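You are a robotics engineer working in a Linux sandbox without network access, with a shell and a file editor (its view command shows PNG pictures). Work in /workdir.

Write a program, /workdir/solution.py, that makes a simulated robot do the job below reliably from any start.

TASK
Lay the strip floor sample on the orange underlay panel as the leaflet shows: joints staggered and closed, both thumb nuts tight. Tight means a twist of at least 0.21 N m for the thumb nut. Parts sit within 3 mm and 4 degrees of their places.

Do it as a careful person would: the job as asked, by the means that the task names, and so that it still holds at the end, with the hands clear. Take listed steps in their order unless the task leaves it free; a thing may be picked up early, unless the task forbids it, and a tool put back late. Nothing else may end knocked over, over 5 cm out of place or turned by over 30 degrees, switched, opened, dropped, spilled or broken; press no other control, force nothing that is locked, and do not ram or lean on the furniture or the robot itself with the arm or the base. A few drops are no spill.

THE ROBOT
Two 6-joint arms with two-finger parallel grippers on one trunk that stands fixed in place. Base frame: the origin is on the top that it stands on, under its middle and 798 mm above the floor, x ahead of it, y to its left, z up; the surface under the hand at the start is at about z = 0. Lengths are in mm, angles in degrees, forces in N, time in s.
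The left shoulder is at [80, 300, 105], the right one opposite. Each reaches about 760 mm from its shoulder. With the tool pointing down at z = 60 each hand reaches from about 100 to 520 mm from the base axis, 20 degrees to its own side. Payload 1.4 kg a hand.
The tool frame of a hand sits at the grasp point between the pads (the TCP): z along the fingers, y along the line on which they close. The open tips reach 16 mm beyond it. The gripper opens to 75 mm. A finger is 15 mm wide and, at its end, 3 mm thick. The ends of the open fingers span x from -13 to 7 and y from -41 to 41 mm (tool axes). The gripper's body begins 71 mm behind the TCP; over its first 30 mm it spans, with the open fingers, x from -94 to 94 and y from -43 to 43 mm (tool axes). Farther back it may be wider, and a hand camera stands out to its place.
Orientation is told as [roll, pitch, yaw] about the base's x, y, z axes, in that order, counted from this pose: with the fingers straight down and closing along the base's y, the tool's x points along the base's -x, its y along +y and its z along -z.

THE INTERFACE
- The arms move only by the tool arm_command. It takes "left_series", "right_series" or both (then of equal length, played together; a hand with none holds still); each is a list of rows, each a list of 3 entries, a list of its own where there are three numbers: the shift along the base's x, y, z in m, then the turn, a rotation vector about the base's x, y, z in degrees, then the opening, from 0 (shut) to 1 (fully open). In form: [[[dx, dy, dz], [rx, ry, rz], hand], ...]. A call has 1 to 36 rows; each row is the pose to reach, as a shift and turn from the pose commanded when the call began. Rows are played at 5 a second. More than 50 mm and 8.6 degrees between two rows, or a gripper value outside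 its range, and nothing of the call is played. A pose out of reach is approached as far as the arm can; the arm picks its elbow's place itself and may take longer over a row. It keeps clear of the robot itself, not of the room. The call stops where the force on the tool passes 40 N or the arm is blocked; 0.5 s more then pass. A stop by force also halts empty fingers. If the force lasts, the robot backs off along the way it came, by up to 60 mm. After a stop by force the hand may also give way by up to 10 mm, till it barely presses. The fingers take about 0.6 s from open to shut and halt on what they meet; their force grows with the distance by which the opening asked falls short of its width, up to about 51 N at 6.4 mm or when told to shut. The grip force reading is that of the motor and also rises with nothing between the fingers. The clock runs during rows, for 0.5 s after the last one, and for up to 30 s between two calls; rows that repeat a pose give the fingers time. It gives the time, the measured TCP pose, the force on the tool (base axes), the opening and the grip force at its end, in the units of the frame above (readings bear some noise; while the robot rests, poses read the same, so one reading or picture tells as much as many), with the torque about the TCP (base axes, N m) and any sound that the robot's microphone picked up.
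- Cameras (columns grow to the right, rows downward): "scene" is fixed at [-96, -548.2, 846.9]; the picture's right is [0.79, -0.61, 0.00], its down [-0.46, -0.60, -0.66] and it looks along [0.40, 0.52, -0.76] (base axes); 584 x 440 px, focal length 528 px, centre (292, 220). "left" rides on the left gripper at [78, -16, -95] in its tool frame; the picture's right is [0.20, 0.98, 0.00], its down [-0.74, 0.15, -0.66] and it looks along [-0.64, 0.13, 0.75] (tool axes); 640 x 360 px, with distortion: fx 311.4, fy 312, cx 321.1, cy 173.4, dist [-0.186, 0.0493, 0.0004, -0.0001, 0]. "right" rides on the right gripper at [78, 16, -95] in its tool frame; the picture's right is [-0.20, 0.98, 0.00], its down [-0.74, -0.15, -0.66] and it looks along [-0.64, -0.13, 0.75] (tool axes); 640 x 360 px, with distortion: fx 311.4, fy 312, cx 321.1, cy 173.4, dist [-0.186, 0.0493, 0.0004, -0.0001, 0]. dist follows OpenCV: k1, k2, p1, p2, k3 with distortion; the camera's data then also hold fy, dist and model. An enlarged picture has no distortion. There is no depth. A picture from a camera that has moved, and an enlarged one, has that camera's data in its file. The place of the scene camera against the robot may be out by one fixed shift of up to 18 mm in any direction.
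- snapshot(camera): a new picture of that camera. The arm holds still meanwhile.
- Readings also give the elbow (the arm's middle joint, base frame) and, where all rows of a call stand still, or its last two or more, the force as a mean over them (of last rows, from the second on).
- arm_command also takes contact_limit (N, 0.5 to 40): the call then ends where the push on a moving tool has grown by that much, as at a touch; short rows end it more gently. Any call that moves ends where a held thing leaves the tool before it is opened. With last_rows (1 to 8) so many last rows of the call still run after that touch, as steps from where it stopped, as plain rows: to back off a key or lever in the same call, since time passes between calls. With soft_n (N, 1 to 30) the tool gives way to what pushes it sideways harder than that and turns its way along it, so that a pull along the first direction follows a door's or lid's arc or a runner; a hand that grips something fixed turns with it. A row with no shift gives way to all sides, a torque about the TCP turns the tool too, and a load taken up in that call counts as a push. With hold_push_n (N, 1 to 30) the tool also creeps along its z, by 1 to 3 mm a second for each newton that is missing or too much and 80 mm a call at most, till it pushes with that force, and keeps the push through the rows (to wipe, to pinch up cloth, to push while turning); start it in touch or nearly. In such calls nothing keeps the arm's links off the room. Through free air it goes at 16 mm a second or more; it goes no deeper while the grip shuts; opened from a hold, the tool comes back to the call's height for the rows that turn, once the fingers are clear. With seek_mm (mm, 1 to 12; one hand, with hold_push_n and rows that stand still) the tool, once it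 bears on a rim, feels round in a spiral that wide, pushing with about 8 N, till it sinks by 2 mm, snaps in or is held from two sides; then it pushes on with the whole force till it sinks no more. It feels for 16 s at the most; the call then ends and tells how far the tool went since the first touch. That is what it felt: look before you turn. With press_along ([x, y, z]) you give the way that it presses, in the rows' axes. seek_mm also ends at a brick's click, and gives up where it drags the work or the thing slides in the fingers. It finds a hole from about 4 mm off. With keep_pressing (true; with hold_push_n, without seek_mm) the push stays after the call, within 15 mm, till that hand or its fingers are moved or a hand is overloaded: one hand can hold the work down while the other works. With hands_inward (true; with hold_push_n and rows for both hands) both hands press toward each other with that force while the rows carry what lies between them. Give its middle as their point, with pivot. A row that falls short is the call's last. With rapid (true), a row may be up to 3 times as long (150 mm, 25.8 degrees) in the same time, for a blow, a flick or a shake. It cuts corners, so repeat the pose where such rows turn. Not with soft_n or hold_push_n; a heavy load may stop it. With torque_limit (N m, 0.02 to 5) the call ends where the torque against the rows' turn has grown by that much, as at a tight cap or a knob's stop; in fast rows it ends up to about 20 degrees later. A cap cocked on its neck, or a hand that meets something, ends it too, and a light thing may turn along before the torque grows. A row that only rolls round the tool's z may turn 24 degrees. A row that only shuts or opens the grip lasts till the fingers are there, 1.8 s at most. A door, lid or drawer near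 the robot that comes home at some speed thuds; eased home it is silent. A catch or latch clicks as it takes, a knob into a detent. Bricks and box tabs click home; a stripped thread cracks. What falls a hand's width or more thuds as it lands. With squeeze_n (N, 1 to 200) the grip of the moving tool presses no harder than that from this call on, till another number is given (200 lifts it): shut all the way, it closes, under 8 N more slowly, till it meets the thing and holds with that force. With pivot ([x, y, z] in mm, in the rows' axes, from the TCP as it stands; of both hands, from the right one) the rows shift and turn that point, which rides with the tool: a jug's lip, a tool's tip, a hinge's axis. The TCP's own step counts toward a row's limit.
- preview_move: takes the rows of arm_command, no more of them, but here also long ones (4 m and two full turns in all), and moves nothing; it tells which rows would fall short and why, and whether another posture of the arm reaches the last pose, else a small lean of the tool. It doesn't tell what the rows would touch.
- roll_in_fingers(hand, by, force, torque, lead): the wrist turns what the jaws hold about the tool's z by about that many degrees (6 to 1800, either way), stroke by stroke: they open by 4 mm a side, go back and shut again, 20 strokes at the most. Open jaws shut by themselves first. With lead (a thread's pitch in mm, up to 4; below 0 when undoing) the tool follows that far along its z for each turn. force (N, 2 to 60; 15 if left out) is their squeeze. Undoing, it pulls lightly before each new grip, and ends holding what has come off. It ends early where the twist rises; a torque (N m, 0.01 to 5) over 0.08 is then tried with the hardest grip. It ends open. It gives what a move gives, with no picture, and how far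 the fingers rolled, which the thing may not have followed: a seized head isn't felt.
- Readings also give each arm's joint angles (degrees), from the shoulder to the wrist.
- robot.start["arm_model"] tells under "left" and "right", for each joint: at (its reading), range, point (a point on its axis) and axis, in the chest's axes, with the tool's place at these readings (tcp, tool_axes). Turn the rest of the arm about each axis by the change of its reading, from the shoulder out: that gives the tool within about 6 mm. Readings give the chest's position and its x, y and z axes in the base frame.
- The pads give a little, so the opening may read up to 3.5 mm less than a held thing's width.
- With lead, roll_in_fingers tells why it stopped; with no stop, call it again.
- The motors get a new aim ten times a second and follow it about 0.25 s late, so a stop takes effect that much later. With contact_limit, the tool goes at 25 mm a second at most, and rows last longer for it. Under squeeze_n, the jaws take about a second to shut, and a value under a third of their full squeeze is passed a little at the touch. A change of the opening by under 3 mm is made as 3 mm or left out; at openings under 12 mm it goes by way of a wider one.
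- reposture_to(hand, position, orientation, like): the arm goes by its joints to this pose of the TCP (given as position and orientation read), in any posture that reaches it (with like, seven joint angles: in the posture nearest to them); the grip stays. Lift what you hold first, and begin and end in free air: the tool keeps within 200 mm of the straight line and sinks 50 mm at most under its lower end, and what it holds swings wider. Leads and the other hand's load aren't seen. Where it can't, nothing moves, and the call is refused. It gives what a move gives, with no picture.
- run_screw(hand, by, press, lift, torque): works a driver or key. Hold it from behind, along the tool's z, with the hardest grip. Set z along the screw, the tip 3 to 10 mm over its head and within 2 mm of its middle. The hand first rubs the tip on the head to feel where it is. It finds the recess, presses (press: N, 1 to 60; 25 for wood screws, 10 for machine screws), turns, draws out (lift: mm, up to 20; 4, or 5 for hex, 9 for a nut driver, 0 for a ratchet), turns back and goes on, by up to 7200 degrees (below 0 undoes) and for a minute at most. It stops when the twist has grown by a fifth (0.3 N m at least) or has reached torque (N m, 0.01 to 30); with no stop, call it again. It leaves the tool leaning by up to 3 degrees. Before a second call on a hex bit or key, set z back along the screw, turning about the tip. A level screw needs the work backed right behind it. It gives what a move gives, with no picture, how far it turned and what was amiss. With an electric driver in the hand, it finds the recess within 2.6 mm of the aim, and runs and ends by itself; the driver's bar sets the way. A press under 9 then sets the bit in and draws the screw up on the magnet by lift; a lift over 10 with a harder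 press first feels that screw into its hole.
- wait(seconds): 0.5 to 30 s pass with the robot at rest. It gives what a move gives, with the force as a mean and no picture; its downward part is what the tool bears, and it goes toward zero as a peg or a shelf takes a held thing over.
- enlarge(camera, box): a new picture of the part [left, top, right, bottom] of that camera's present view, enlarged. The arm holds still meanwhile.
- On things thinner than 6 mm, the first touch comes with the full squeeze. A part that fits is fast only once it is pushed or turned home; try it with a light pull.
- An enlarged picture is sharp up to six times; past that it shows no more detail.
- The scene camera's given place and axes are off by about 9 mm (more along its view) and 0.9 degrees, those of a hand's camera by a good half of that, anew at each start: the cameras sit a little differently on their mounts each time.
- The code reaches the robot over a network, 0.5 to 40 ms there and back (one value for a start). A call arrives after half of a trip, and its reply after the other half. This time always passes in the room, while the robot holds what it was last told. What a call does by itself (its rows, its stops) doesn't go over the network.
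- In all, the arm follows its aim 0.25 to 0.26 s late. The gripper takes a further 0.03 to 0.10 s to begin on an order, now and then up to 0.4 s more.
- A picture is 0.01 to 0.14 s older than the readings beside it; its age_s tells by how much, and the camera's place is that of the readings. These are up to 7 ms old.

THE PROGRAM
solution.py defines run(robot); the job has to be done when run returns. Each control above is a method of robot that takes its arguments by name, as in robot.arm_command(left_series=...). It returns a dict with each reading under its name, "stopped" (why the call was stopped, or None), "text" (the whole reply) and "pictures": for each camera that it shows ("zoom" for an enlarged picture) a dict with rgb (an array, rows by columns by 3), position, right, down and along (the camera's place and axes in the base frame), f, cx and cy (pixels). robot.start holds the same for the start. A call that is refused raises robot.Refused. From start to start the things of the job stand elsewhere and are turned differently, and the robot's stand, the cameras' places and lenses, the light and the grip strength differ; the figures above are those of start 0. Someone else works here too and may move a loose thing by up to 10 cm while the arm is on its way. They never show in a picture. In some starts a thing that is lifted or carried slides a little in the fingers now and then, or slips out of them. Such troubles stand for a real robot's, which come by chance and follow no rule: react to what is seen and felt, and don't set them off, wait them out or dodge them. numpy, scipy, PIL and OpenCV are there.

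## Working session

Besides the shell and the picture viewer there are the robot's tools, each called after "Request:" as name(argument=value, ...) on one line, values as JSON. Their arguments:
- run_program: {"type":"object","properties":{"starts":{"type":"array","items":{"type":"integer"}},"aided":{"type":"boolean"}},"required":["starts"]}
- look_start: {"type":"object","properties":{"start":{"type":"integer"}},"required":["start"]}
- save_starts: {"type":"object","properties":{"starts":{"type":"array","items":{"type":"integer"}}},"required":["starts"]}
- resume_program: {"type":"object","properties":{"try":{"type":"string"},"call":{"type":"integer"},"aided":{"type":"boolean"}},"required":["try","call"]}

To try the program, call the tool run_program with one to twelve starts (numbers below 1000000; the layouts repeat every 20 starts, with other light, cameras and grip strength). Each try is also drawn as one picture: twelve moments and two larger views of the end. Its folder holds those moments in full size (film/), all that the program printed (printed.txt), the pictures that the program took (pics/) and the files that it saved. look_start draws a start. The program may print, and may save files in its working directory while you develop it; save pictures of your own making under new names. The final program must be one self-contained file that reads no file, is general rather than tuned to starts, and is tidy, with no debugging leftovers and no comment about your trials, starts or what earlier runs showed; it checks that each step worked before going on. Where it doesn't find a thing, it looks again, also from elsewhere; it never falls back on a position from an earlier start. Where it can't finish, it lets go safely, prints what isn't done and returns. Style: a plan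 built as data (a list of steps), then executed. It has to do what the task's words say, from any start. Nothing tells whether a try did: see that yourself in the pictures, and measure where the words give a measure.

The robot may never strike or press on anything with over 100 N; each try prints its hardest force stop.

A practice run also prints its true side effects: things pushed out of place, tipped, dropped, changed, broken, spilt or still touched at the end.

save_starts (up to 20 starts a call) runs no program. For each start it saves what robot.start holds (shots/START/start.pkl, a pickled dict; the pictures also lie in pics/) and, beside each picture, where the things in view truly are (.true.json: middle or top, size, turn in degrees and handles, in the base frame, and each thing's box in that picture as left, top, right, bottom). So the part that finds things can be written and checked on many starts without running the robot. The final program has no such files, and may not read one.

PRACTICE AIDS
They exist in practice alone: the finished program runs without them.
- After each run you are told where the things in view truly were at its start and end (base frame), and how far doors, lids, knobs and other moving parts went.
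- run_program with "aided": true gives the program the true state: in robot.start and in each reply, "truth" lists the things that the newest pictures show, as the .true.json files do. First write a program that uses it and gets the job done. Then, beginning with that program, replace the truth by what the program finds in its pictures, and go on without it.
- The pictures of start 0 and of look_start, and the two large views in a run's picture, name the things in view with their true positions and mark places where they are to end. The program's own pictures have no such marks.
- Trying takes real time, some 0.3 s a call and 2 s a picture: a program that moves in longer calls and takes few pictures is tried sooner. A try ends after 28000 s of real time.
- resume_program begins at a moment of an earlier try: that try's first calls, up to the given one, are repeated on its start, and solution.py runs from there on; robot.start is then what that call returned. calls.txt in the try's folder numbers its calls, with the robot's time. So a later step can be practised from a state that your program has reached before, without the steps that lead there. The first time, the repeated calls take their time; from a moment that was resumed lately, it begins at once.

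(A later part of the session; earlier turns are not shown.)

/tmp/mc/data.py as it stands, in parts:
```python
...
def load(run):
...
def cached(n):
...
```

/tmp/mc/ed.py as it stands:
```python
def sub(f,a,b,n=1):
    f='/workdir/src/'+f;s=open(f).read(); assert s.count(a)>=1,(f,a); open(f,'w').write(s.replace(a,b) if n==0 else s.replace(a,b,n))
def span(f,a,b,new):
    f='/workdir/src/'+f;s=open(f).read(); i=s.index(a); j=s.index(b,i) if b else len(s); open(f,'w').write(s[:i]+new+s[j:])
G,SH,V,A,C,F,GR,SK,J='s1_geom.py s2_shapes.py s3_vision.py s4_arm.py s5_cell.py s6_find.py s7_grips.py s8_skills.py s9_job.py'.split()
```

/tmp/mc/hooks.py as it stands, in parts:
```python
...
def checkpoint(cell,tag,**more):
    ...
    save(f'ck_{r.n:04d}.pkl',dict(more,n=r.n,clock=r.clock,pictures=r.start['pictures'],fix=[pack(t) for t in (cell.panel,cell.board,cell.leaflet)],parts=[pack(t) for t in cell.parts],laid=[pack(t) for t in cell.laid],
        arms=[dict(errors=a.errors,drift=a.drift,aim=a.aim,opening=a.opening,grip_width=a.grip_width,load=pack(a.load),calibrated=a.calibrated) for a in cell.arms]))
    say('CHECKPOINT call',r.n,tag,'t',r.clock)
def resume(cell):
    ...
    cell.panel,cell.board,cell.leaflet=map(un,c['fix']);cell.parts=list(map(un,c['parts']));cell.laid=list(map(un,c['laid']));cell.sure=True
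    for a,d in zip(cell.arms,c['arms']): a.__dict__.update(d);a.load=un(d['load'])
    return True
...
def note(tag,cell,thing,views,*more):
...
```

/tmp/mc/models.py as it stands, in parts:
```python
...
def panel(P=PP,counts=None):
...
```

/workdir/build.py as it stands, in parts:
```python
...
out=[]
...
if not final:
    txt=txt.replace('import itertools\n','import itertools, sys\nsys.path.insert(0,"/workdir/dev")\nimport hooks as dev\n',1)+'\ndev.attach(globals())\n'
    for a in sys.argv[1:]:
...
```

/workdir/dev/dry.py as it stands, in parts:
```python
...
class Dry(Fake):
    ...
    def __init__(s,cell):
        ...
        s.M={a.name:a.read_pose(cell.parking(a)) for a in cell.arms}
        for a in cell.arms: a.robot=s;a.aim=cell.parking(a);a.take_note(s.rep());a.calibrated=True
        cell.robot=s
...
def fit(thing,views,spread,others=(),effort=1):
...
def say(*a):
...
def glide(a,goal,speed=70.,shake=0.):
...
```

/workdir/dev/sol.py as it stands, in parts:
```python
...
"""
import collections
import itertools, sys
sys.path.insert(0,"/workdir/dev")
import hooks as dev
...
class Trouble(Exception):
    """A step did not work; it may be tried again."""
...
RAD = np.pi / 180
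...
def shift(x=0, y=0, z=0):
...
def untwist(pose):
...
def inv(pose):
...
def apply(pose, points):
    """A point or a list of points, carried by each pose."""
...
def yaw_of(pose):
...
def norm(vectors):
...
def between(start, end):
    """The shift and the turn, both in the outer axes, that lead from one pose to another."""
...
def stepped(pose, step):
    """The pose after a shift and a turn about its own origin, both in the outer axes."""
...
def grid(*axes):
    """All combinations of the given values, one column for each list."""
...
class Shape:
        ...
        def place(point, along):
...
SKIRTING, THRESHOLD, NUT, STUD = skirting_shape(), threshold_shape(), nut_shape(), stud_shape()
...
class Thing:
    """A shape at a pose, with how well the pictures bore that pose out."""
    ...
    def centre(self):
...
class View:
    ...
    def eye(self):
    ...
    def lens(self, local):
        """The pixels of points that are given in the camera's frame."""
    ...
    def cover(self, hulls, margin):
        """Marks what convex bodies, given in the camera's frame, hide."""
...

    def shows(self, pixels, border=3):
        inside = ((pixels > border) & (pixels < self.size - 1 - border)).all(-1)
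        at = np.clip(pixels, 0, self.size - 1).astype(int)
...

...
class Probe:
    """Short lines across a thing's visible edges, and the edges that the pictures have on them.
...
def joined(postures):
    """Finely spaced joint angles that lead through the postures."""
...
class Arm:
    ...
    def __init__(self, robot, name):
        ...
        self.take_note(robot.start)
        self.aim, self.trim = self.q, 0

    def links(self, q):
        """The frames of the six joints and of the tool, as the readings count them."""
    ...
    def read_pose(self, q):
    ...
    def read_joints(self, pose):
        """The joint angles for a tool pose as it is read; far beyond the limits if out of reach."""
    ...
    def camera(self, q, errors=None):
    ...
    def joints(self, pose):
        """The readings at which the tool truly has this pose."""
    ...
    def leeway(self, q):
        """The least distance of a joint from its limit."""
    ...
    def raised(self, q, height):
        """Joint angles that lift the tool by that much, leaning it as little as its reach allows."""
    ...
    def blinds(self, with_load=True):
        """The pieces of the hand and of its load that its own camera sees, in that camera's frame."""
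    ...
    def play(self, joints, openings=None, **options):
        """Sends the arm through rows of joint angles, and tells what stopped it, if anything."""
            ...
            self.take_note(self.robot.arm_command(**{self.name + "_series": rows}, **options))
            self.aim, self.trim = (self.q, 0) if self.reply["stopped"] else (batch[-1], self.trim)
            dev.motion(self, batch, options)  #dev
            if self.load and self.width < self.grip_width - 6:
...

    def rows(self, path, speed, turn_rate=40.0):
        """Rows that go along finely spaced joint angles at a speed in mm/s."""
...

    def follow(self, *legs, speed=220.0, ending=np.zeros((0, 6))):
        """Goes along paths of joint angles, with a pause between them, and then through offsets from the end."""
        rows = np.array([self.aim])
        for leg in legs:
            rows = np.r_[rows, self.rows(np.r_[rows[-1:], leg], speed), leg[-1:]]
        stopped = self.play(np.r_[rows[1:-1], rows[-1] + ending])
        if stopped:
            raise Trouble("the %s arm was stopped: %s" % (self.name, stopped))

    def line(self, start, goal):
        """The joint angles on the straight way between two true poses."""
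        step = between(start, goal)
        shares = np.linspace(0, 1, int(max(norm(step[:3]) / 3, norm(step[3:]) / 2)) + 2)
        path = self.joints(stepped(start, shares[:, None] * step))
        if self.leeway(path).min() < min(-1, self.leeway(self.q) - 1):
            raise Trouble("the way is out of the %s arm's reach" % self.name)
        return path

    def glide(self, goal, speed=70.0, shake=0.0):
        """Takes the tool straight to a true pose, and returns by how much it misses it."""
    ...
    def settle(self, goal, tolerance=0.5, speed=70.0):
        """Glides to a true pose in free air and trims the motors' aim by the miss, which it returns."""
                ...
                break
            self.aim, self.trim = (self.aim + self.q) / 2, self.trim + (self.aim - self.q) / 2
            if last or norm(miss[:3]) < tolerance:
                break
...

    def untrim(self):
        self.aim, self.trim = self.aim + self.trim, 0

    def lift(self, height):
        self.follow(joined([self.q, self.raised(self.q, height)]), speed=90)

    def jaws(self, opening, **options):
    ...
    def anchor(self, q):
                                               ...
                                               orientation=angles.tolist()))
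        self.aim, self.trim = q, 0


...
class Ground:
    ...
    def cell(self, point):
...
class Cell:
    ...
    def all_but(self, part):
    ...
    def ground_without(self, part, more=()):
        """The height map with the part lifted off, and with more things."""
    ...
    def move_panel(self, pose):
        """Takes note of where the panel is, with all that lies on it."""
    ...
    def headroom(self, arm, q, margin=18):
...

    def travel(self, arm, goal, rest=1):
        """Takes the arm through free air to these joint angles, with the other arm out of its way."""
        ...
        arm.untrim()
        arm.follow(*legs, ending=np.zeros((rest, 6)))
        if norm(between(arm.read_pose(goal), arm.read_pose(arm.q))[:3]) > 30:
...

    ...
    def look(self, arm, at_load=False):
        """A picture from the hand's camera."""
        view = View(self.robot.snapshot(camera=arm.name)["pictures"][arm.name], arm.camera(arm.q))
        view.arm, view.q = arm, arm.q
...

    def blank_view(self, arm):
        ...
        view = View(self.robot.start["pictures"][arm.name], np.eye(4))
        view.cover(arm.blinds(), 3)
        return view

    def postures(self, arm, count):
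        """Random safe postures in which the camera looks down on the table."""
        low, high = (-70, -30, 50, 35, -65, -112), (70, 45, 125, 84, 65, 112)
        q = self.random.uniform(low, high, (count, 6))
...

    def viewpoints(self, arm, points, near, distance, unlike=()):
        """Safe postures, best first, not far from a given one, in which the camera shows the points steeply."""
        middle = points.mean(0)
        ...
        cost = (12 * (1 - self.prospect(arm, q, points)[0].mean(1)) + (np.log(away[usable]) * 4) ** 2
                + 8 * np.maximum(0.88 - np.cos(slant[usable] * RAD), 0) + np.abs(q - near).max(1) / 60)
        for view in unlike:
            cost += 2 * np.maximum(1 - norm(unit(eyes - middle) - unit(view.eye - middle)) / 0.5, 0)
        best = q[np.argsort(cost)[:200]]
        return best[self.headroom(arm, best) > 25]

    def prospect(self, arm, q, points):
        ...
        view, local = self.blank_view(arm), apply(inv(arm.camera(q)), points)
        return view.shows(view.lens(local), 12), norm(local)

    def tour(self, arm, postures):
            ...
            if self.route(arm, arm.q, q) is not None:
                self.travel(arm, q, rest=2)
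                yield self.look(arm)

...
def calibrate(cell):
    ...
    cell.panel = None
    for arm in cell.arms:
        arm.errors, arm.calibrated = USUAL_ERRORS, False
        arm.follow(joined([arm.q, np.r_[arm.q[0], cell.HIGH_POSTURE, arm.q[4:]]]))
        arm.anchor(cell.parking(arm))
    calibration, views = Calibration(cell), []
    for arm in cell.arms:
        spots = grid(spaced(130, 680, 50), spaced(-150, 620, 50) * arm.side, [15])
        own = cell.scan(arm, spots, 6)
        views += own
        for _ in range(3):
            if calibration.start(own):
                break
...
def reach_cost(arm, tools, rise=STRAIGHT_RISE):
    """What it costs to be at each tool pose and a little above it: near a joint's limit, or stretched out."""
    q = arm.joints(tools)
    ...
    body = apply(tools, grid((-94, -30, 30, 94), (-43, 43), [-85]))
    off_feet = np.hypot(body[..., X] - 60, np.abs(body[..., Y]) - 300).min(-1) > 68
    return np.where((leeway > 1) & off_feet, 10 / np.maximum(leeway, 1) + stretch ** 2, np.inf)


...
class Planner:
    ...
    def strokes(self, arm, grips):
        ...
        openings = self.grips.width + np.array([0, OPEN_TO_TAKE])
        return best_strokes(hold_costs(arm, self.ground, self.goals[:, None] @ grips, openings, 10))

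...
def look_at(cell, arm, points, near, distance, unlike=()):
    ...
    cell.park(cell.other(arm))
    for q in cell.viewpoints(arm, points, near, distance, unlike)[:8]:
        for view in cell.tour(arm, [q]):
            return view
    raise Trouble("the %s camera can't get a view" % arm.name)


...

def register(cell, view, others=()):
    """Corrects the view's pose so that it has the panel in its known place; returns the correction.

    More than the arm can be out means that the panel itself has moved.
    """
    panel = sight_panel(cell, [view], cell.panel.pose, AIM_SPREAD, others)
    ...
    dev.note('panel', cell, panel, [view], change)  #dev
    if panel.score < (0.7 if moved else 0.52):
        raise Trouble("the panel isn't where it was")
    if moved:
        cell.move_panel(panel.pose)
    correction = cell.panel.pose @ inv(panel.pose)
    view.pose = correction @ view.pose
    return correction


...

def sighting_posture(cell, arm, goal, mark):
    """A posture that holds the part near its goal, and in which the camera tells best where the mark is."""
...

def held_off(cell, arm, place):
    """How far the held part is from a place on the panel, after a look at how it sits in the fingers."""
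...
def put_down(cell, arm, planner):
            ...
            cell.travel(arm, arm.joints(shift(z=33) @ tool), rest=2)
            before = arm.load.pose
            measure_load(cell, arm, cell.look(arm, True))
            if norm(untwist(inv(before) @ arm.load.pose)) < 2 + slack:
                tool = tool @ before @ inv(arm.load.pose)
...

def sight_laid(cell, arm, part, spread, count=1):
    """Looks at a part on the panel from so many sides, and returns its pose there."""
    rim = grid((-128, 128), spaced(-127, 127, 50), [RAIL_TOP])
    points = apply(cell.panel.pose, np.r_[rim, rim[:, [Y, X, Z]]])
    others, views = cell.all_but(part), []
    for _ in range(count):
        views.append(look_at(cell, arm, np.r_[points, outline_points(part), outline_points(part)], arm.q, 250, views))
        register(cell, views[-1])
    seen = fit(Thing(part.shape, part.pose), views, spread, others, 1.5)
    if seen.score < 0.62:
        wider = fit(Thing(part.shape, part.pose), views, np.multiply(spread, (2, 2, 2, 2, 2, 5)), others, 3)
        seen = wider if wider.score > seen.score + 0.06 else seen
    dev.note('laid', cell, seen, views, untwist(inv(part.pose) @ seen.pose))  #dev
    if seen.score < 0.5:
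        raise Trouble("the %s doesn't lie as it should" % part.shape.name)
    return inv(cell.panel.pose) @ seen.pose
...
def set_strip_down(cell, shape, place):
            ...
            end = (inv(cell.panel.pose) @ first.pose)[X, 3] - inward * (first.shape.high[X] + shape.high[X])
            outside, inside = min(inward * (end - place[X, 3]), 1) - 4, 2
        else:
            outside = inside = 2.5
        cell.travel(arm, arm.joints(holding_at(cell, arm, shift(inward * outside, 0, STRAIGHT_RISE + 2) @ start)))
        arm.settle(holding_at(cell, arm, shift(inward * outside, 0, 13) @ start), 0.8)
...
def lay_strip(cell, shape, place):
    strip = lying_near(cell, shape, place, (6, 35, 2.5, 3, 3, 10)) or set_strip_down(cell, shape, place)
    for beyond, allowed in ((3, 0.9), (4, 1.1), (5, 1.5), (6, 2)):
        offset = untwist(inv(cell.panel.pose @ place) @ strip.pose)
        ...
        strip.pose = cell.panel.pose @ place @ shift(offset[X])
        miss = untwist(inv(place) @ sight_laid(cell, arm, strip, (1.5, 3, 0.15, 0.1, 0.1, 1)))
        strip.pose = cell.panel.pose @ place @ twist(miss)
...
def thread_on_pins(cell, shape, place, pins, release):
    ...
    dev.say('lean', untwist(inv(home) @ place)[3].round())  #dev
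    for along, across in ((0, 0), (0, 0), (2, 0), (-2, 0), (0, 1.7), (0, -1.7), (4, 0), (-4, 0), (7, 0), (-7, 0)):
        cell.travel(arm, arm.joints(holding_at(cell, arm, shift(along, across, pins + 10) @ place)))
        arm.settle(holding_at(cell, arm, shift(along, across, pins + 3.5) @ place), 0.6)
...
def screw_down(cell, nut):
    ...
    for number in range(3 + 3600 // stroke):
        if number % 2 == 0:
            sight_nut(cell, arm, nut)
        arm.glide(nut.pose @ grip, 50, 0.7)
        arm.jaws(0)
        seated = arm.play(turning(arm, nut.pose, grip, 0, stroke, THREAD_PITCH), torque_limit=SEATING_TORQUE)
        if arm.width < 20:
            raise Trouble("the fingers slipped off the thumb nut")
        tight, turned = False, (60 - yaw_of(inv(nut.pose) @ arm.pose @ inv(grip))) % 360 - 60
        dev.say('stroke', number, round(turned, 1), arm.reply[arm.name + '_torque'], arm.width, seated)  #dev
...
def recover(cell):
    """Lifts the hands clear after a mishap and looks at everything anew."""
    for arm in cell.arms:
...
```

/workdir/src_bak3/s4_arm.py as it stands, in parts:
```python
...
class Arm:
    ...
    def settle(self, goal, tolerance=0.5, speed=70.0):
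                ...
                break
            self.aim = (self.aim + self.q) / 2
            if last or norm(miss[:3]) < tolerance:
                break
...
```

```bash
cd /workdir; dev/lg 304 '   settle|TRUE' | grep -v glide | grep -E -B16 -A9 "TROUBLE" | grep -v -E '^sighting|^lean|^move|^width'| cut -c1-125
```

```text
push left 72 [0. -34.77 22.97 7.85 -7.85 89.75]
[30] panel panel s0.85 e[0.89 0.92] n216 [-0.12 0.31 -0.23 0.13 -0. -0.07] t 396.5
[31] laid long strip s0.74 e[0.44 0.74] n140 [0.75 2.12 0.04 0.01 0.01 0.02] t 396.5
laid at [-1.91 2.12 0.04 0.01 0.01 0.02]
push left 72 [0. -34.77 22.97 7.85 -7.85 89.75]
[32] panel panel s0.88 e[0.88 0.91] n222 [0.45 -0.1 0.12 -0.04 -0.02 -0.16] t 418.2
[33] laid long strip s0.75 e[0.4 0.83] n140 [0.7 2.13 0. 0.01 -0.01 0.02] t 418.2
laid at [-1.21 2.13 0. 0.01 -0.01 0.02]
push left 72 [0. -34.77 22.97 7.85 -7.85 89.75]
[34] panel panel s0.86 e[0.86 0.93] n189 [0.06 0.31 -0.34 0.16 -0.01 -0.1 ] t 434.9
[35] laid long strip s0.73 e[0.51 0.8 ] n140 [-0.25 1.93 0.09 0.01 0.03 0.08] t 434.9
laid at [-1.46 1.93 0.09 0.01 0.03 0.08]
push left 72 [0. -34.77 22.97 7.85 -7.85 89.75]
[36] panel panel s0.89 e[0.76 0.89] n182 [0.09 -0.5 -0.27 0.04 0.1 -0.03] t 449.6
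[37] laid long strip s0.71 e[0.53 0.73] n140 [0.75 2.35 -0.09 -0.01 -0.01 -0.06] t 449.6
laid at [-0.71 2.35 -0.09 -0.01 -0.01 -0.06]
TROUBLE row 2, right strip the joint of the long strip doesn't close
[38] refind panel s0.79 e[0.78 0.72] n1623 [-0.36 -0.46 0.2 -0.25 0.1 0.12] t 490.0
push right 72 [0. -29.9 22.97 -7.85 -7.85 -89.75]
[39] panel panel s0.92 e[0.89 0.91] n191 [0.29 0.26 0.41 0.03 0.03 -0.07] t 510.8
[40] laid long strip s0.90 e[0.55 0.7 ] n88 [0.49 0.09 0.03 -0.07 0. 0.07] t 510.8
laid at [-0.58 0.09 0.03 -0.07 0. 0.07]
CHECKPOINT call 258 row 3, left strip t 511.9
STEP row 3, left strip
[41] inspect long strip s0.60 e[0.68 0.67] n271 [0.94 -1.04 1.42 -0.25 -0.1 0.1 ] [0.74 0.78 0.61] t 522.0
--
[58] held short strip s0.88 e[0.76 0.78] n56 [-0.54 -0.08 -1.04 0.25 3.64 -0.27] t 658.5
down at [0.01 0.03 3.9 -0.02 3.37 -0.22]
[59] panel panel s0.87 e[0.33 0.79] n178 [-0.56 0.78 -0.21 -0.16 -0.13 -0.11] t 661.7
[60] held short strip s0.88 e[0.8 0.82] n65 [-0.8 0.07 -1.5 0.23 3.96 -0.33] t 661.7
[61] held short strip s0.77 e[0.74 0.62] n57 [1.89 0.23 2.13 0.61 -0.05 0.13] t 679.3
down at [1.88 -0.99 7.06 0.26 -0.24 0.21]
[62] panel panel s0.89 e[0.33 0.83] n169 [0.47 0. -0.11 0.11 -0.01 0.03] t 682.4
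[63] held short strip s0.69 e[0.78 0.56] n65 [-1.17 0.07 -0.55 0.17 -0.85 -0.16] t 682.4
[64] held short strip s0.82 e[0.7 0.61] n57 [1.56 0.15 1.12 0.4 -0.52 0.13] t 700.2
down at [1.64 1.4 6.92 0.57 -0.71 0.15]
[65] panel panel s0.89 e[0.33 0.82] n170 [0.28 -0.63 0.08 -0.03 0.02 0.1 ] t 703.4
[66] held short strip s0.73 e[0.75 0.64] n65 [-1.13 -0.09 -1.43 -0.18 1.05 -0.21] t 703.4
TROUBLE row 3, right strip the short strip doesn't go down between its neighbours
[67] refind panel s0.78 e[0.83 0.69] n1260 [0.23 0.64 -0.04 -0.32 -0.02 0.05] t 747.4
[68] panel panel s0.87 e[0.33 0.8 ] n176 [-0.89 -0.07 0.01 0.1 -0.06 -0.37] t 753.6
[69] held short strip s0.75 e[0.78 0.59] n65 [-1.19 -0.1 -0.55 -0.28 1.02 -0.02] t 753.6
[70] held short strip s0.86 e[0.65 0.76] n66 [-0.17 -0.16 -0.36 0.05 -3.02 0.16] t 771.2
down at [2.07 0.51 5.31 -0.48 -3.66 0.21]
[71] panel panel s0.87 e[0.33 0.79] n177 [0.66 -0.77 0.04 0.05 0.03 0.18] t 774.4
```

```bash
cd /workdir; grep -h "stud stud" runs/02[34]_*/log.txt | awk '{print $4}' | sort | tr '\n' ' '; echo; grep -h "\] panel panel" runs/024_*/log.txt | awk '{print $4}' | sort | uniq -c | tr -s ' ' | tr '\n' ';'; echo;  grep -h "\] nut thumb" runs/024_*/log.txt | awk '{print $5}' | sort | uniq -c | tr -s ' ' | tr '\n' ';'; echo; grep -h "\] laid" runs/024_*/log.txt | grep -o ' s0\.[0-9]*' | sort | uniq -c | tr -s ' ' | tr '\n' ';'; echo; grep -h "\] held" runs/024_*/log.txt | grep -o ' s0\.[0-9]*' | sort | uniq -c | tr -s ' ' | tr '\n' ';'
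```

```text
s0.00 s0.00 s0.44 s0.44 s0.47 s0.56 s0.57 s0.62 s0.64 s0.67 s0.68 s0.69 s0.74 s0.74 s0.75 s0.75 s0.76 s0.76 s0.76 s0.77 s0.78 s0.78 s0.79 s0.79 s0.79 s0.79 s0.80 s0.81 s0.82 s0.82 s0.82 s0.83 s0.83 s0.85 s0.87 s0.87 s0.90 
 1 s0.00; 1 s0.43; 1 s0.61; 1 s0.64; 1 s0.65; 2 s0.67; 1 s0.68; 1 s0.69; 1 s0.70; 3 s0.71; 3 s0.72; 3 s0.73; 1 s0.74; 6 s0.75; 6 s0.76; 4 s0.77; 7 s0.78; 2 s0.79; 10 s0.80; 18 s0.81; 12 s0.82; 18 s0.83; 24 s0.84; 25 s0.85; 35 s0.86; 42 s0.87; 34 s0.88; 42 s0.89; 16 s0.90; 10 s0.91; 7 s0.92; 5 s0.93;
 1 s0.79; 2 s0.80; 6 s0.81; 10 s0.82; 9 s0.83; 15 s0.84; 15 s0.85; 15 s0.86; 19 s0.87; 13 s0.88; 15 s0.89; 6 s0.90; 6 s0.91; 6 s0.92; 16 s0.93; 12 s0.94; 4 s0.95;
 1 s0.57; 2 s0.60; 1 s0.61; 1 s0.62; 2 s0.63; 2 s0.64; 2 s0.66; 2 s0.67; 3 s0.68; 2 s0.69; 10 s0.70; 10 s0.71; 11 s0.72; 9 s0.73; 5 s0.74; 12 s0.75; 7 s0.76; 7 s0.77; 8 s0.78; 8 s0.79; 13 s0.80; 11 s0.81; 11 s0.82; 5 s0.83; 4 s0.84; 5 s0.85; 1 s0.86; 6 s0.87; 1 s0.88; 4 s0.89; 3 s0.90; 4 s0.91; 1 s0.93;
 1 s0.62; 2 s0.63; 2 s0.64; 3 s0.66; 3 s0.67; 4 s0.68; 3 s0.69; 5 s0.70; 3 s0.72; 7 s0.73; 5 s0.74; 10 s0.75; 6 s0.76; 11 s0.77; 10 s0.78; 13 s0.79; 6 s0.80; 14 s0.81; 14 s0.82; 12 s0.83; 28 s0.84; 28 s0.85; 16 s0.86; 16 s0.87; 17 s0.88; 24 s0.89; 19 s0.90; 19 s0.91; 13 s0.92; 9 s0.93; 2 s0.94; 3 s0.95; 1 s0.96; 1 s0.98;
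```

```bash
cd /workdir; export OMP_NUM_THREADS=1 OPENBLAS_NUM_THREADS=1; cat > /tmp/e2.py <<'E'
import sys; sys.path.insert(0,'/workdir/dev')
from ed import *
# ---- arm
sub(A,'''        self.aim, self.trim = self.q, 0

    def links''','''        self.aim, self.command = self.q, self.read_pose(self.q)

    def links''')
sub(A,'''            self.aim, self.trim = (self.q, 0) if self.reply["stopped"] else (batch[-1], self.trim)
''','''            self.aim, self.command = batch[-1], stepped(self.command, steps[-1])
            if self.reply["stopped"]:
                self.aim, self.command = self.q, self.read_pose(self.q)
''')
span(A,'    def rows(self','    def follow','''    def rows(self, path, speed):
        """Rows that go along finely spaced joint angles at a speed in mm/s; fast ones begin and end gently."""
        poses = self.read_pose(path)
        steps = between(poses[:-1], poses[1:])
        seconds = np.max([norm(steps[:, :3]) / speed, norm(steps[:, 3:]) / 40,
                          np.abs(np.diff(path[:, :3], axis=0)).max(1) / 50], 0)
        rows, ramp = np.r_[0, np.cumsum(seconds) * 5], 3 if speed > 100 else 1
        numbers = np.arange(1, int(rows[-1]) + ramp + 1)
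        paces = np.minimum(np.minimum(numbers, numbers[::-1]), ramp)
        marks = np.cumsum(paces) / paces.sum() * rows[-1]
        return np.stack([np.interp(marks, rows, column) for column in path.T], -1)

''')
span(A,'    def follow','    def line','''    def follow(self, *legs, speed=220.0, ending=np.zeros((0, 6))):
        """Goes along paths of joint angles, one after the other, and then through offsets from the end."""
        rows = np.array([self.aim])
        for leg in legs:
            rows = np.r_[rows, self.rows(np.r_[rows[-1:], leg], speed)]
        stopped = self.play(np.r_[rows[1:], rows[-1] + ending])
        if stopped:
            raise Trouble("the %s arm was stopped: %s" % (self.name, stopped))

    def rest(self):
        """Waits till the arm has stopped swaying."""
        for _ in range(6):
            before = self.pose
            self.play(self.aim[None])
            if norm(between(before, self.pose)[:3]) < 0.7:
                break
            dev.say('   sway', self.name, between(before, self.pose)[:3], self.q.round())  #dev

''')
sub(A,'''            self.aim, self.trim = (self.aim + self.q) / 2, self.trim + (self.aim - self.q) / 2
''','''            self.aim = (self.aim + self.q) / 2
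''')
sub(A,'''        self.aim, self.trim = self.aim + self.trim, 0
''','''        """Makes the aim what the motors were truly told."""
        told = self.read_joints(self.command)
        self.aim = told if np.abs(told - self.aim).max() < 25 else self.aim
''')
sub(A,'''        self.aim, self.trim = q, 0''','''        self.aim, self.command = q, pose''')
sub(A,'''        self.follow(joined([self.q, self.raised(self.q, height)]), speed=90)''','''        self.follow(joined([self.q, self.raised(self.q, height)]), speed=90)''')
# ---- cell
sub(C,'def travel(self, arm, goal, rest=1):','def travel(self, arm, goal):')
sub(C,'ending=np.zeros((rest, 6)))','ending=np.zeros((2, 6)))')
for f in (C,SK,J): sub(f,', rest=2)',')',0)
sub(C,'''        """A picture from the hand's camera."""
''','''        """A picture from the hand's camera, once the arm is at rest."""
        arm.rest()
''')
sub(C,'(-70, -30, 50, 35, -65, -112), (70, 45, 125, 84, 65, 112)','(-70, -30, 45, 35, -65, -112), (70, 50, 125, 84, 65, 112)')
sub(C,'''        view.cover(arm.blinds(), 3)
        return view''','''        view.cover(arm.blinds(), 3)
        cv2.rectangle(view.covered, (0, 0), view.size.tolist(), 1, 28)
        return view''')
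sub(C,'view.shows(view.lens(local), 12)','view.shows(view.lens(local))')
sub(V,'''    def shows(self, pixels, border=3):
        inside = ((pixels > border) & (pixels < self.size - 1 - border)).all(-1)''','''    def shows(self, pixels):
        inside = ((pixels > 3) & (pixels < self.size - 4)).all(-1)''')
sub(C,'''        """Safe postures, best first, not far''','''        """Gives safe postures, best first, not far''')
sub(C,'''+ np.abs(q - near).max(1) / 60)
''','''+ np.abs(q - near).max(1) / 60
                + np.maximum(50 - q[:, 2], 0) / 15)
''')
sub(C,'''        best = q[np.argsort(cost)[:200]]
        return best[self.headroom(arm, best) > 25]
''','''        for first in range(0, len(q), 200):
            some = q[np.argsort(cost)[first:first + 200]]
            yield from some[self.headroom(arm, some) > 25]
''')
# ---- skills
sub(SK,'''    for q in cell.viewpoints(arm, points, near, distance, unlike)[:8]:
        for view in cell.tour(arm, [q]):
            return view
''','''    for factor in (1, 1.5, 2):
        for q in itertools.islice(cell.viewpoints(arm, points, near, distance * factor, unlike), 6):
            for view in cell.tour(arm, [q]):
                return view
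''')
sub(SK,'''def register(cell, view, others=()):
    """Corrects the view's pose so that it has the panel in its known place; returns the correction.

    More than the arm can be out means that the panel itself has moved.
    """''','''def register(cell, view, least, others=()):
    """The correction to the view's pose that has the panel in its known place, or None if it matches too poorly.

    More than the arm can be out means that the panel itself has moved.
    """''')
sub(SK,'''    if panel.score < (0.7 if moved else 0.52):
        raise Trouble("the panel isn't where it was")
    if moved:
        cell.move_panel(panel.pose)
    correction = cell.panel.pose @ inv(panel.pose)
    view.pose = correction @ view.pose
    return correction
''','''    if panel.score < least + 0.1 * moved:
        return None
    if moved:
        cell.move_panel(panel.pose)
    return cell.panel.pose @ inv(panel.pose)
''')
span(SK,'def sighting_posture','def held_off','''def sighting_postures(cell, arm, goal, mark):
    """Three postures that hold the part near its goal, in which the camera tells well where the mark is."""
    shifts, tool = grid(range(-50, 51, 25), range(-50, 51, 25), (14, 25, 40, 60)), goal @ inv(arm.load.pose)
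    there = arm.joints(tool)
    q = np.r_[arm.joints(shift(*shifts.T) @ tool), [arm.raised(there, 40)]]
    usable = arm.leeway(q) > 2
    usable[usable] = cell.headroom(arm, q[usable], 9) > 12
    q = q[usable] if usable.any() else q[-1:]
    ends = apply(inv(mark.pose) @ goal, grid(arm.load.shape.high[X] * np.array([-0.7, 0.7]), [0], [0]))
    levers = np.array([np.r_[axis, np.cross(end, axis) * RAD] for end in ends for axis in np.eye(3)[:2]])
    view, costs = cell.blank_view(arm), norm(q - there) / 80 + np.maximum(45 - q[:, 2], 0) / 40
    for number, posture in enumerate(q):
        view.pose = arm.camera(posture)
        slope = Probe(mark, [view], cell.laid + cell.parts).slope
        doubt = np.linalg.inv(slope.T @ slope * 0.15 + np.diag(AIM_SPREAD ** -2))
        costs[number] += np.sqrt(np.trace(levers @ doubt @ levers.T) / 2) + 2 * (len(slope) < 24)
    dev.say('sighting', round(costs.min(), 2), between(tool, arm.tool(q[costs.argmin()]))[:3].round(), there.round())  #dev
    return np.resize(q[np.argsort(costs)[::2]], (3, 6))


def sight_stud(cell, view, stud, least, held):
    """The correction to the view's pose that has the stud in its known place, or None if it matches too poorly."""
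    seen = fit(Thing(STUD, stud.pose), [view], (2.2, 2.2, 0.5, 0.1, 0.1, 0.1), [held])
    if seen.score < 0.65:
        wider = fit(Thing(STUD, stud.pose), [view], (4, 4, 2, 0.1, 0.1, 0.1), [held], 2)
        seen = wider if wider.score > seen.score + 0.08 else seen
    dev.note('stud', cell, seen, [view], untwist(inv(stud.pose) @ seen.pose))  #dev
    return shift(*(stud.pose - seen.pose)[:3, 3]) if seen.score > least - 0.06 else None


def sight_load(cell, arm, goal):
    """Holds the part near its goal, and finds it in one picture with the panel or, for a nut, with the stud."""
    mark = Thing(STUD, goal) if arm.load.shape is NUT else cell.panel
    for posture, least in zip(sighting_postures(cell, arm, goal, mark), (0.66, 0.6, 0.52)):
        cell.travel(arm, posture)
        view, held = cell.look(arm, True), Thing(arm.load.shape, arm.pose @ arm.load.pose)
        correction = (register(cell, view, least, [held]) if mark is cell.panel
                      else sight_stud(cell, view, mark, least, held))
        if correction is not None:
            arm.drift, view.pose = correction @ arm.drift, correction @ view.pose
            return measure_load(cell, arm, view)
    raise Trouble("the %s isn't where it was" % mark.shape.name)


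''')
span(SK,'''    points = apply(cell.panel.pose, np.r_[rim''','''    seen = fit(Thing(part.shape, part.pose), views, spread''','''    points = apply(cell.panel.pose, np.r_[rim, rim[:, [Y, X, Z]]])
    points = np.r_[points, np.resize(outline_points(part), points.shape)]
    others, taken, views = cell.all_but(part), [], []
    while len(views) < count:
        if len(taken) > count + 2:
            raise Trouble("the panel isn't where it was")
        taken.append(look_at(cell, arm, points, arm.q, 250, taken))
        correction = register(cell, taken[-1], 0.62 if len(taken) <= count else 0.54)
        if correction is not None:
            taken[-1].pose = correction @ taken[-1].pose
            views.append(taken[-1])
''')
sub(SK,'''            before = arm.load.pose
            measure_load(cell, arm, cell.look(arm, True))
''','''            before, view = arm.load.pose, cell.look(arm, True)
            with contextlib.suppress(Trouble):
                measure_load(cell, arm, view)
''')
sub(G,'import collections\n','import collections\nimport contextlib\n')
# ---- grips
sub(GR,'''    off_feet = np.hypot(body[..., X] - 60, np.abs(body[..., Y]) - 300).min(-1) > 68
    return np.where((leeway > 1) & off_feet, 10 / np.maximum(leeway, 1) + stretch ** 2, np.inf)''','''    own, other = (np.hypot(body[..., X] - 60, body[..., Y] - y * arm.side).min(-1) for y in (300, -300))
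    cost = 10 / np.maximum(leeway, 1) + stretch ** 2 + np.maximum(100 - other, 0) / 4
    return np.where((leeway > 1) & (own > 68) & (other > 76), cost, np.inf)''')
sub(GR,'''near a joint's limit, or stretched out."""''','''near a limit or a foot, or stretched out."""''')
sub(GR,'self.goals[:, None] @ grips, openings, 10))','self.goals[:, None] @ grips, openings, 13))')
# ---- job
sub(J,'''    for _ in range(3):
        if len(cell.laid) % 2:''','''    for extra in (0, 1.5, 3, 4.5):
        if len(cell.laid) % 2:''')
sub(J,'min(inward * (end - place[X, 3]), 1) - 4, 2\n','min(inward * (end - place[X, 3]), 1) - 4 - extra, 2 + extra\n')
sub(J,'outside = inside = 2.5\n','outside = inside = 2.5 + extra\n')
sub(J,'''    for beyond, allowed in ((3, 0.9), (4, 1.1), (5, 1.5), (6, 2)):''','''    for beyond, allowed, looks in ((3, 0.9, 1), (4, 1.1, 2), (5, 1.5, 2), (6, 2, 3)):''')
sub(J,'(1.5, 3, 0.15, 0.1, 0.1, 1)))','(1.5, 3, 0.15, 0.1, 0.1, 1), looks))')
sub(SK,'def sight_laid(cell, arm, part, spread, count=1):','def sight_laid(cell, arm, part, spread, count):')
sub(J,'''    for along, across in ((0, 0), (0, 0), (2, 0), (-2, 0), (0, 1.7), (0, -1.7), (4, 0), (-4, 0), (7, 0), (-7, 0)):
''','''    for along, across in [(0, 0), (0, 0), (2, 0), (-2, 0), (0, -2), (0, 2), (4, 0), (-4, 0), (0, -4), (0, 4), (7, 0),
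                          (-7, 0)]:
''')
sub(J,'''        if number % 2 == 0:
            sight_nut(cell, arm, nut)
        arm.glide(nut.pose @ grip, 50, 0.7)
        arm.jaws(0)
''','''        if number % 2 == 0:
            sight_nut(cell, arm, nut)
        if number == 0:
            arm.settle(shift(z=10) @ nut.pose @ grip, 1.5)
        if held_up(arm.glide(nut.pose @ grip, 50, 0.7) * 0.75):
            raise Trouble("the fingers don't get down round the thumb nut")
        arm.jaws(0)
''')
sub(J,'''    for arm in cell.arms:
        lift_clear(cell, arm)
    cell.sure = False
''','''    for arm in cell.arms:
        lift_clear(cell, arm)
    for arm in (arm for arm in cell.arms if arm.load):
        with contextlib.suppress(*cell.mishaps):
            put_down(cell, arm, Planner(cell, arm.load.shape))
        lift_clear(cell, arm)
    cell.sure = False
''')
sub(J,'"""Lifts the hands clear after a mishap and looks at everything anew."""','"""After a mishap, lifts the hands clear, puts down what they hold and looks at everything anew."""')
E
python3 /tmp/e2.py; sed -i 's/aim=a.aim,opening/aim=a.aim,command=a.command,opening/' dev/hooks.py; sed -i "s/for a,d in zip(cell.arms,c\['arms'\]): a.__dict__.update(d);a.load=un(d\['load'\])/for a,d in zip(cell.arms,c['arms']): a.command=a.read_pose(d['aim']);a.__dict__.update(d);a.load=un(d['load'])/" dev/hooks.py; sed -i 's/a.aim=cell.parking(a);a.take_note/a.aim=cell.parking(a);a.command=a.read_pose(a.aim);a.take_note/' dev/dry.py; python3 build.py; cd dev; python3 r5.py 2>&1 | tail -3; (python3 dry.py 0 1 2 3 4 5 6 7 8 9 -q > /tmp/a.txt 2>&1 & python3 dry.py 10 11 12 13 14 15 16 17 18 19 -q > /tmp/b.txt 2>&1; wait); cat /tmp/a.txt /tmp/b.txt | cut -c1-150
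```

```text
    Q=c.viewpoints(a,outline_points(p),near,140+p.shape.radius*.8);print(len(Q))
                                                                         ~~~^^^
TypeError: object of type 'generator' has no len()
layout 0
   move thumb nut left 24.4 True
   move thumb nut left 24.4 True
   calls 498 pics 91 t 1295 cpu 28
layout 1
   move short strip right 14.3 True
   move short strip right 14.3 True
   calls 519 pics 92 t 1305 cpu 28
layout 2
   move skirting left 16.4 True
   move skirting left 16.4 True
   calls 517 pics 92 t 1293 cpu 29
layout 3
   move skirting left 12.7 True
   move skirting left 12.7 True
   calls 516 pics 92 t 1300 cpu 30
layout 4
   move short strip right 15.0 True
   move short strip right 15.0 True
   calls 605 pics 100 t 1400 cpu 29
layout 5
   move short strip right 13.4 True
   move short strip right 13.4 True
   move thumb nut left 22.1 True
   move thumb nut left 22.1 True
   calls 519 pics 95 t 1325 cpu 32
layout 6
   move short strip right 13.7 True
   move short strip right 13.7 True
   move long strip left 13.6 True
   move long strip left 13.6 True
   move skirting left 14.1 True
   move skirting left 14.1 True
   calls 517 pics 98 t 1349 cpu 33
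layout 7
   move short strip right 15.2 True
   move short strip right 15.2 True
   move long strip left 12.9 True
   move long strip left 12.9 True
   calls 537 pics 96 t 1341 cpu 33
layout 8
   move short strip right 17.5 True
   move short strip right 17.5 True
   move thumb nut right 13.8 True
   move thumb nut right 13.8 True
   move skirting left 14.0 True
   move skirting left 14.0 True
   move thumb nut left 14.6 True
   move thumb nut left 14.6 True
   calls 568 pics 104 t 1392 cpu 37
layout 9
   move long strip left 13.6 True
   move long strip left 13.6 True
   move skirting left 31.0 True
   move skirting left 31.0 True
   calls 519 pics 95 t 1341 cpu 31
layout 10
   move threshold bar right 12.7 True
   move threshold bar right 12.7 True
   move thumb nut left 23.7 True
   move thumb nut left 23.7 True
   calls 531 pics 96 t 1321 cpu 30
layout 11
   move threshold bar right 13.5 True
   move threshold bar right 13.5 True
   calls 515 pics 92 t 1296 cpu 29
layout 12
   move short strip right 12.5 True
   move short strip right 12.5 True
   move short strip right 19.9 True
   move short strip right 19.9 True
   move skirting left 12.2 True
   move skirting left 12.2 True
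   move threshold bar right 16.9 True
   move threshold bar right 16.9 True
   calls 918 pics 136 t 1818 cpu 37
layout 13
   move short strip right 16.2 True
   move short strip right 16.2 True
   move thumb nut left 26.1 True
   move thumb nut left 26.1 True
   calls 525 pics 96 t 1306 cpu 32
layout 14
   move skirting left 26.6 True
   move skirting left 26.6 True
   move threshold bar right 16.0 True
   move threshold bar right 16.0 True
   calls 519 pics 95 t 1335 cpu 33
layout 15
   move long strip left 14.2 True
   move long strip left 14.2 True
   move short strip right 13.1 True
   move short strip right 13.1 True
   move short strip None inf True
   FAIL row 4, left strip the short strip had to be drawn nearer []
   move long strip left 14.4 True
   move long strip left 14.4 True
   move threshold bar right 13.9 True
   move threshold bar right 13.9 True
   calls 545 pics 98 t 1366 cpu 33
layout 16
   calls 499 pics 88 t 1251 cpu 27
layout 17
   move short strip right 13.5 True
   move short strip right 13.5 True
   calls 497 pics 91 t 1297 cpu 28
layout 18
   move short strip right 13.7 True
   move short strip right 13.6 True
   move short strip right 12.5 True
   move short strip right 12.5 True
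   move long strip right 15.2 True
   move long strip right 15.2 True
   move thumb nut left 14.7 True
   move thumb nut left 14.7 True
   calls 659 pics 112 t 1505 cpu 36
layout 19
   move long strip left 12.4 True
   move long strip left 12.4 True
   move long strip left 13.9 True
   move long strip left 13.9 True
   move short strip right 20.4 True
   move short strip right 20.4 True
   move long strip left 18.9 True
   move long strip left 18.9 True
   move skirting left 12.2 True
   move skirting left 12.2 True
   move thumb nut left 16.0 True
   move thumb nut left 16.0 True
   calls 952 pics 144 t 1867 cpu 42
```

```bash
cd /workdir/dev; export OMP_NUM_THREADS=1 OPENBLAS_NUM_THREADS=1; cat > r10.py <<'E'
from data import *
import os;os.chdir('/tmp')
for n in range(20):
    c=cached(n);c.sure=True
    out=[]
    for p in c.parts:
        pl=Planner(c,p.shape);g=c.ground_without(p)
        cs=[pl.taking(a,p,g)[0].min() for a in c.arms]
        if min(cs)>9: out.append((p.shape.name[:5],*p.centre.round().astype(int).tolist(),round(yaw_of(p.pose)),np.round(cs,1).tolist()))
    print(n,c.panel.centre[:2].round(),round(yaw_of(c.panel.pose)),out)
E
python3 r10.py
```

```text
0 [335.  45.] -90 []
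1 [ 342. -102.] -90 []
2 [ 400. -153.] -87 []
3 [285.  14.] 79 []
4 [409.   2.] -180 []
5 [ 333. -130.] -88 []
6 [ 390. -101.] -90 []
7 [393. -46.] -89 []
8 [ 392. -154.] -90 []
9 [382. -64.] -88 [('skirt', 409, 347, 10, -176, [10.0, inf])]
10 [353.  10.] -91 [('thumb', 672, 271, 6, 0, [9.2, inf])]
11 [375.  78.] -90 []
12 [458.  24.] 92 []
13 [384. 203.] -89 []
14 [393. -50.] -90 []
15 [398.   9.] -88 [('short', 611, -297, 15, -81, [inf, inf])]
16 [392.   0.] -90 []
17 [383. -96.] -89 []
18 [432.   3.] 1 []
19 [ 463. -142.] 92 []
```

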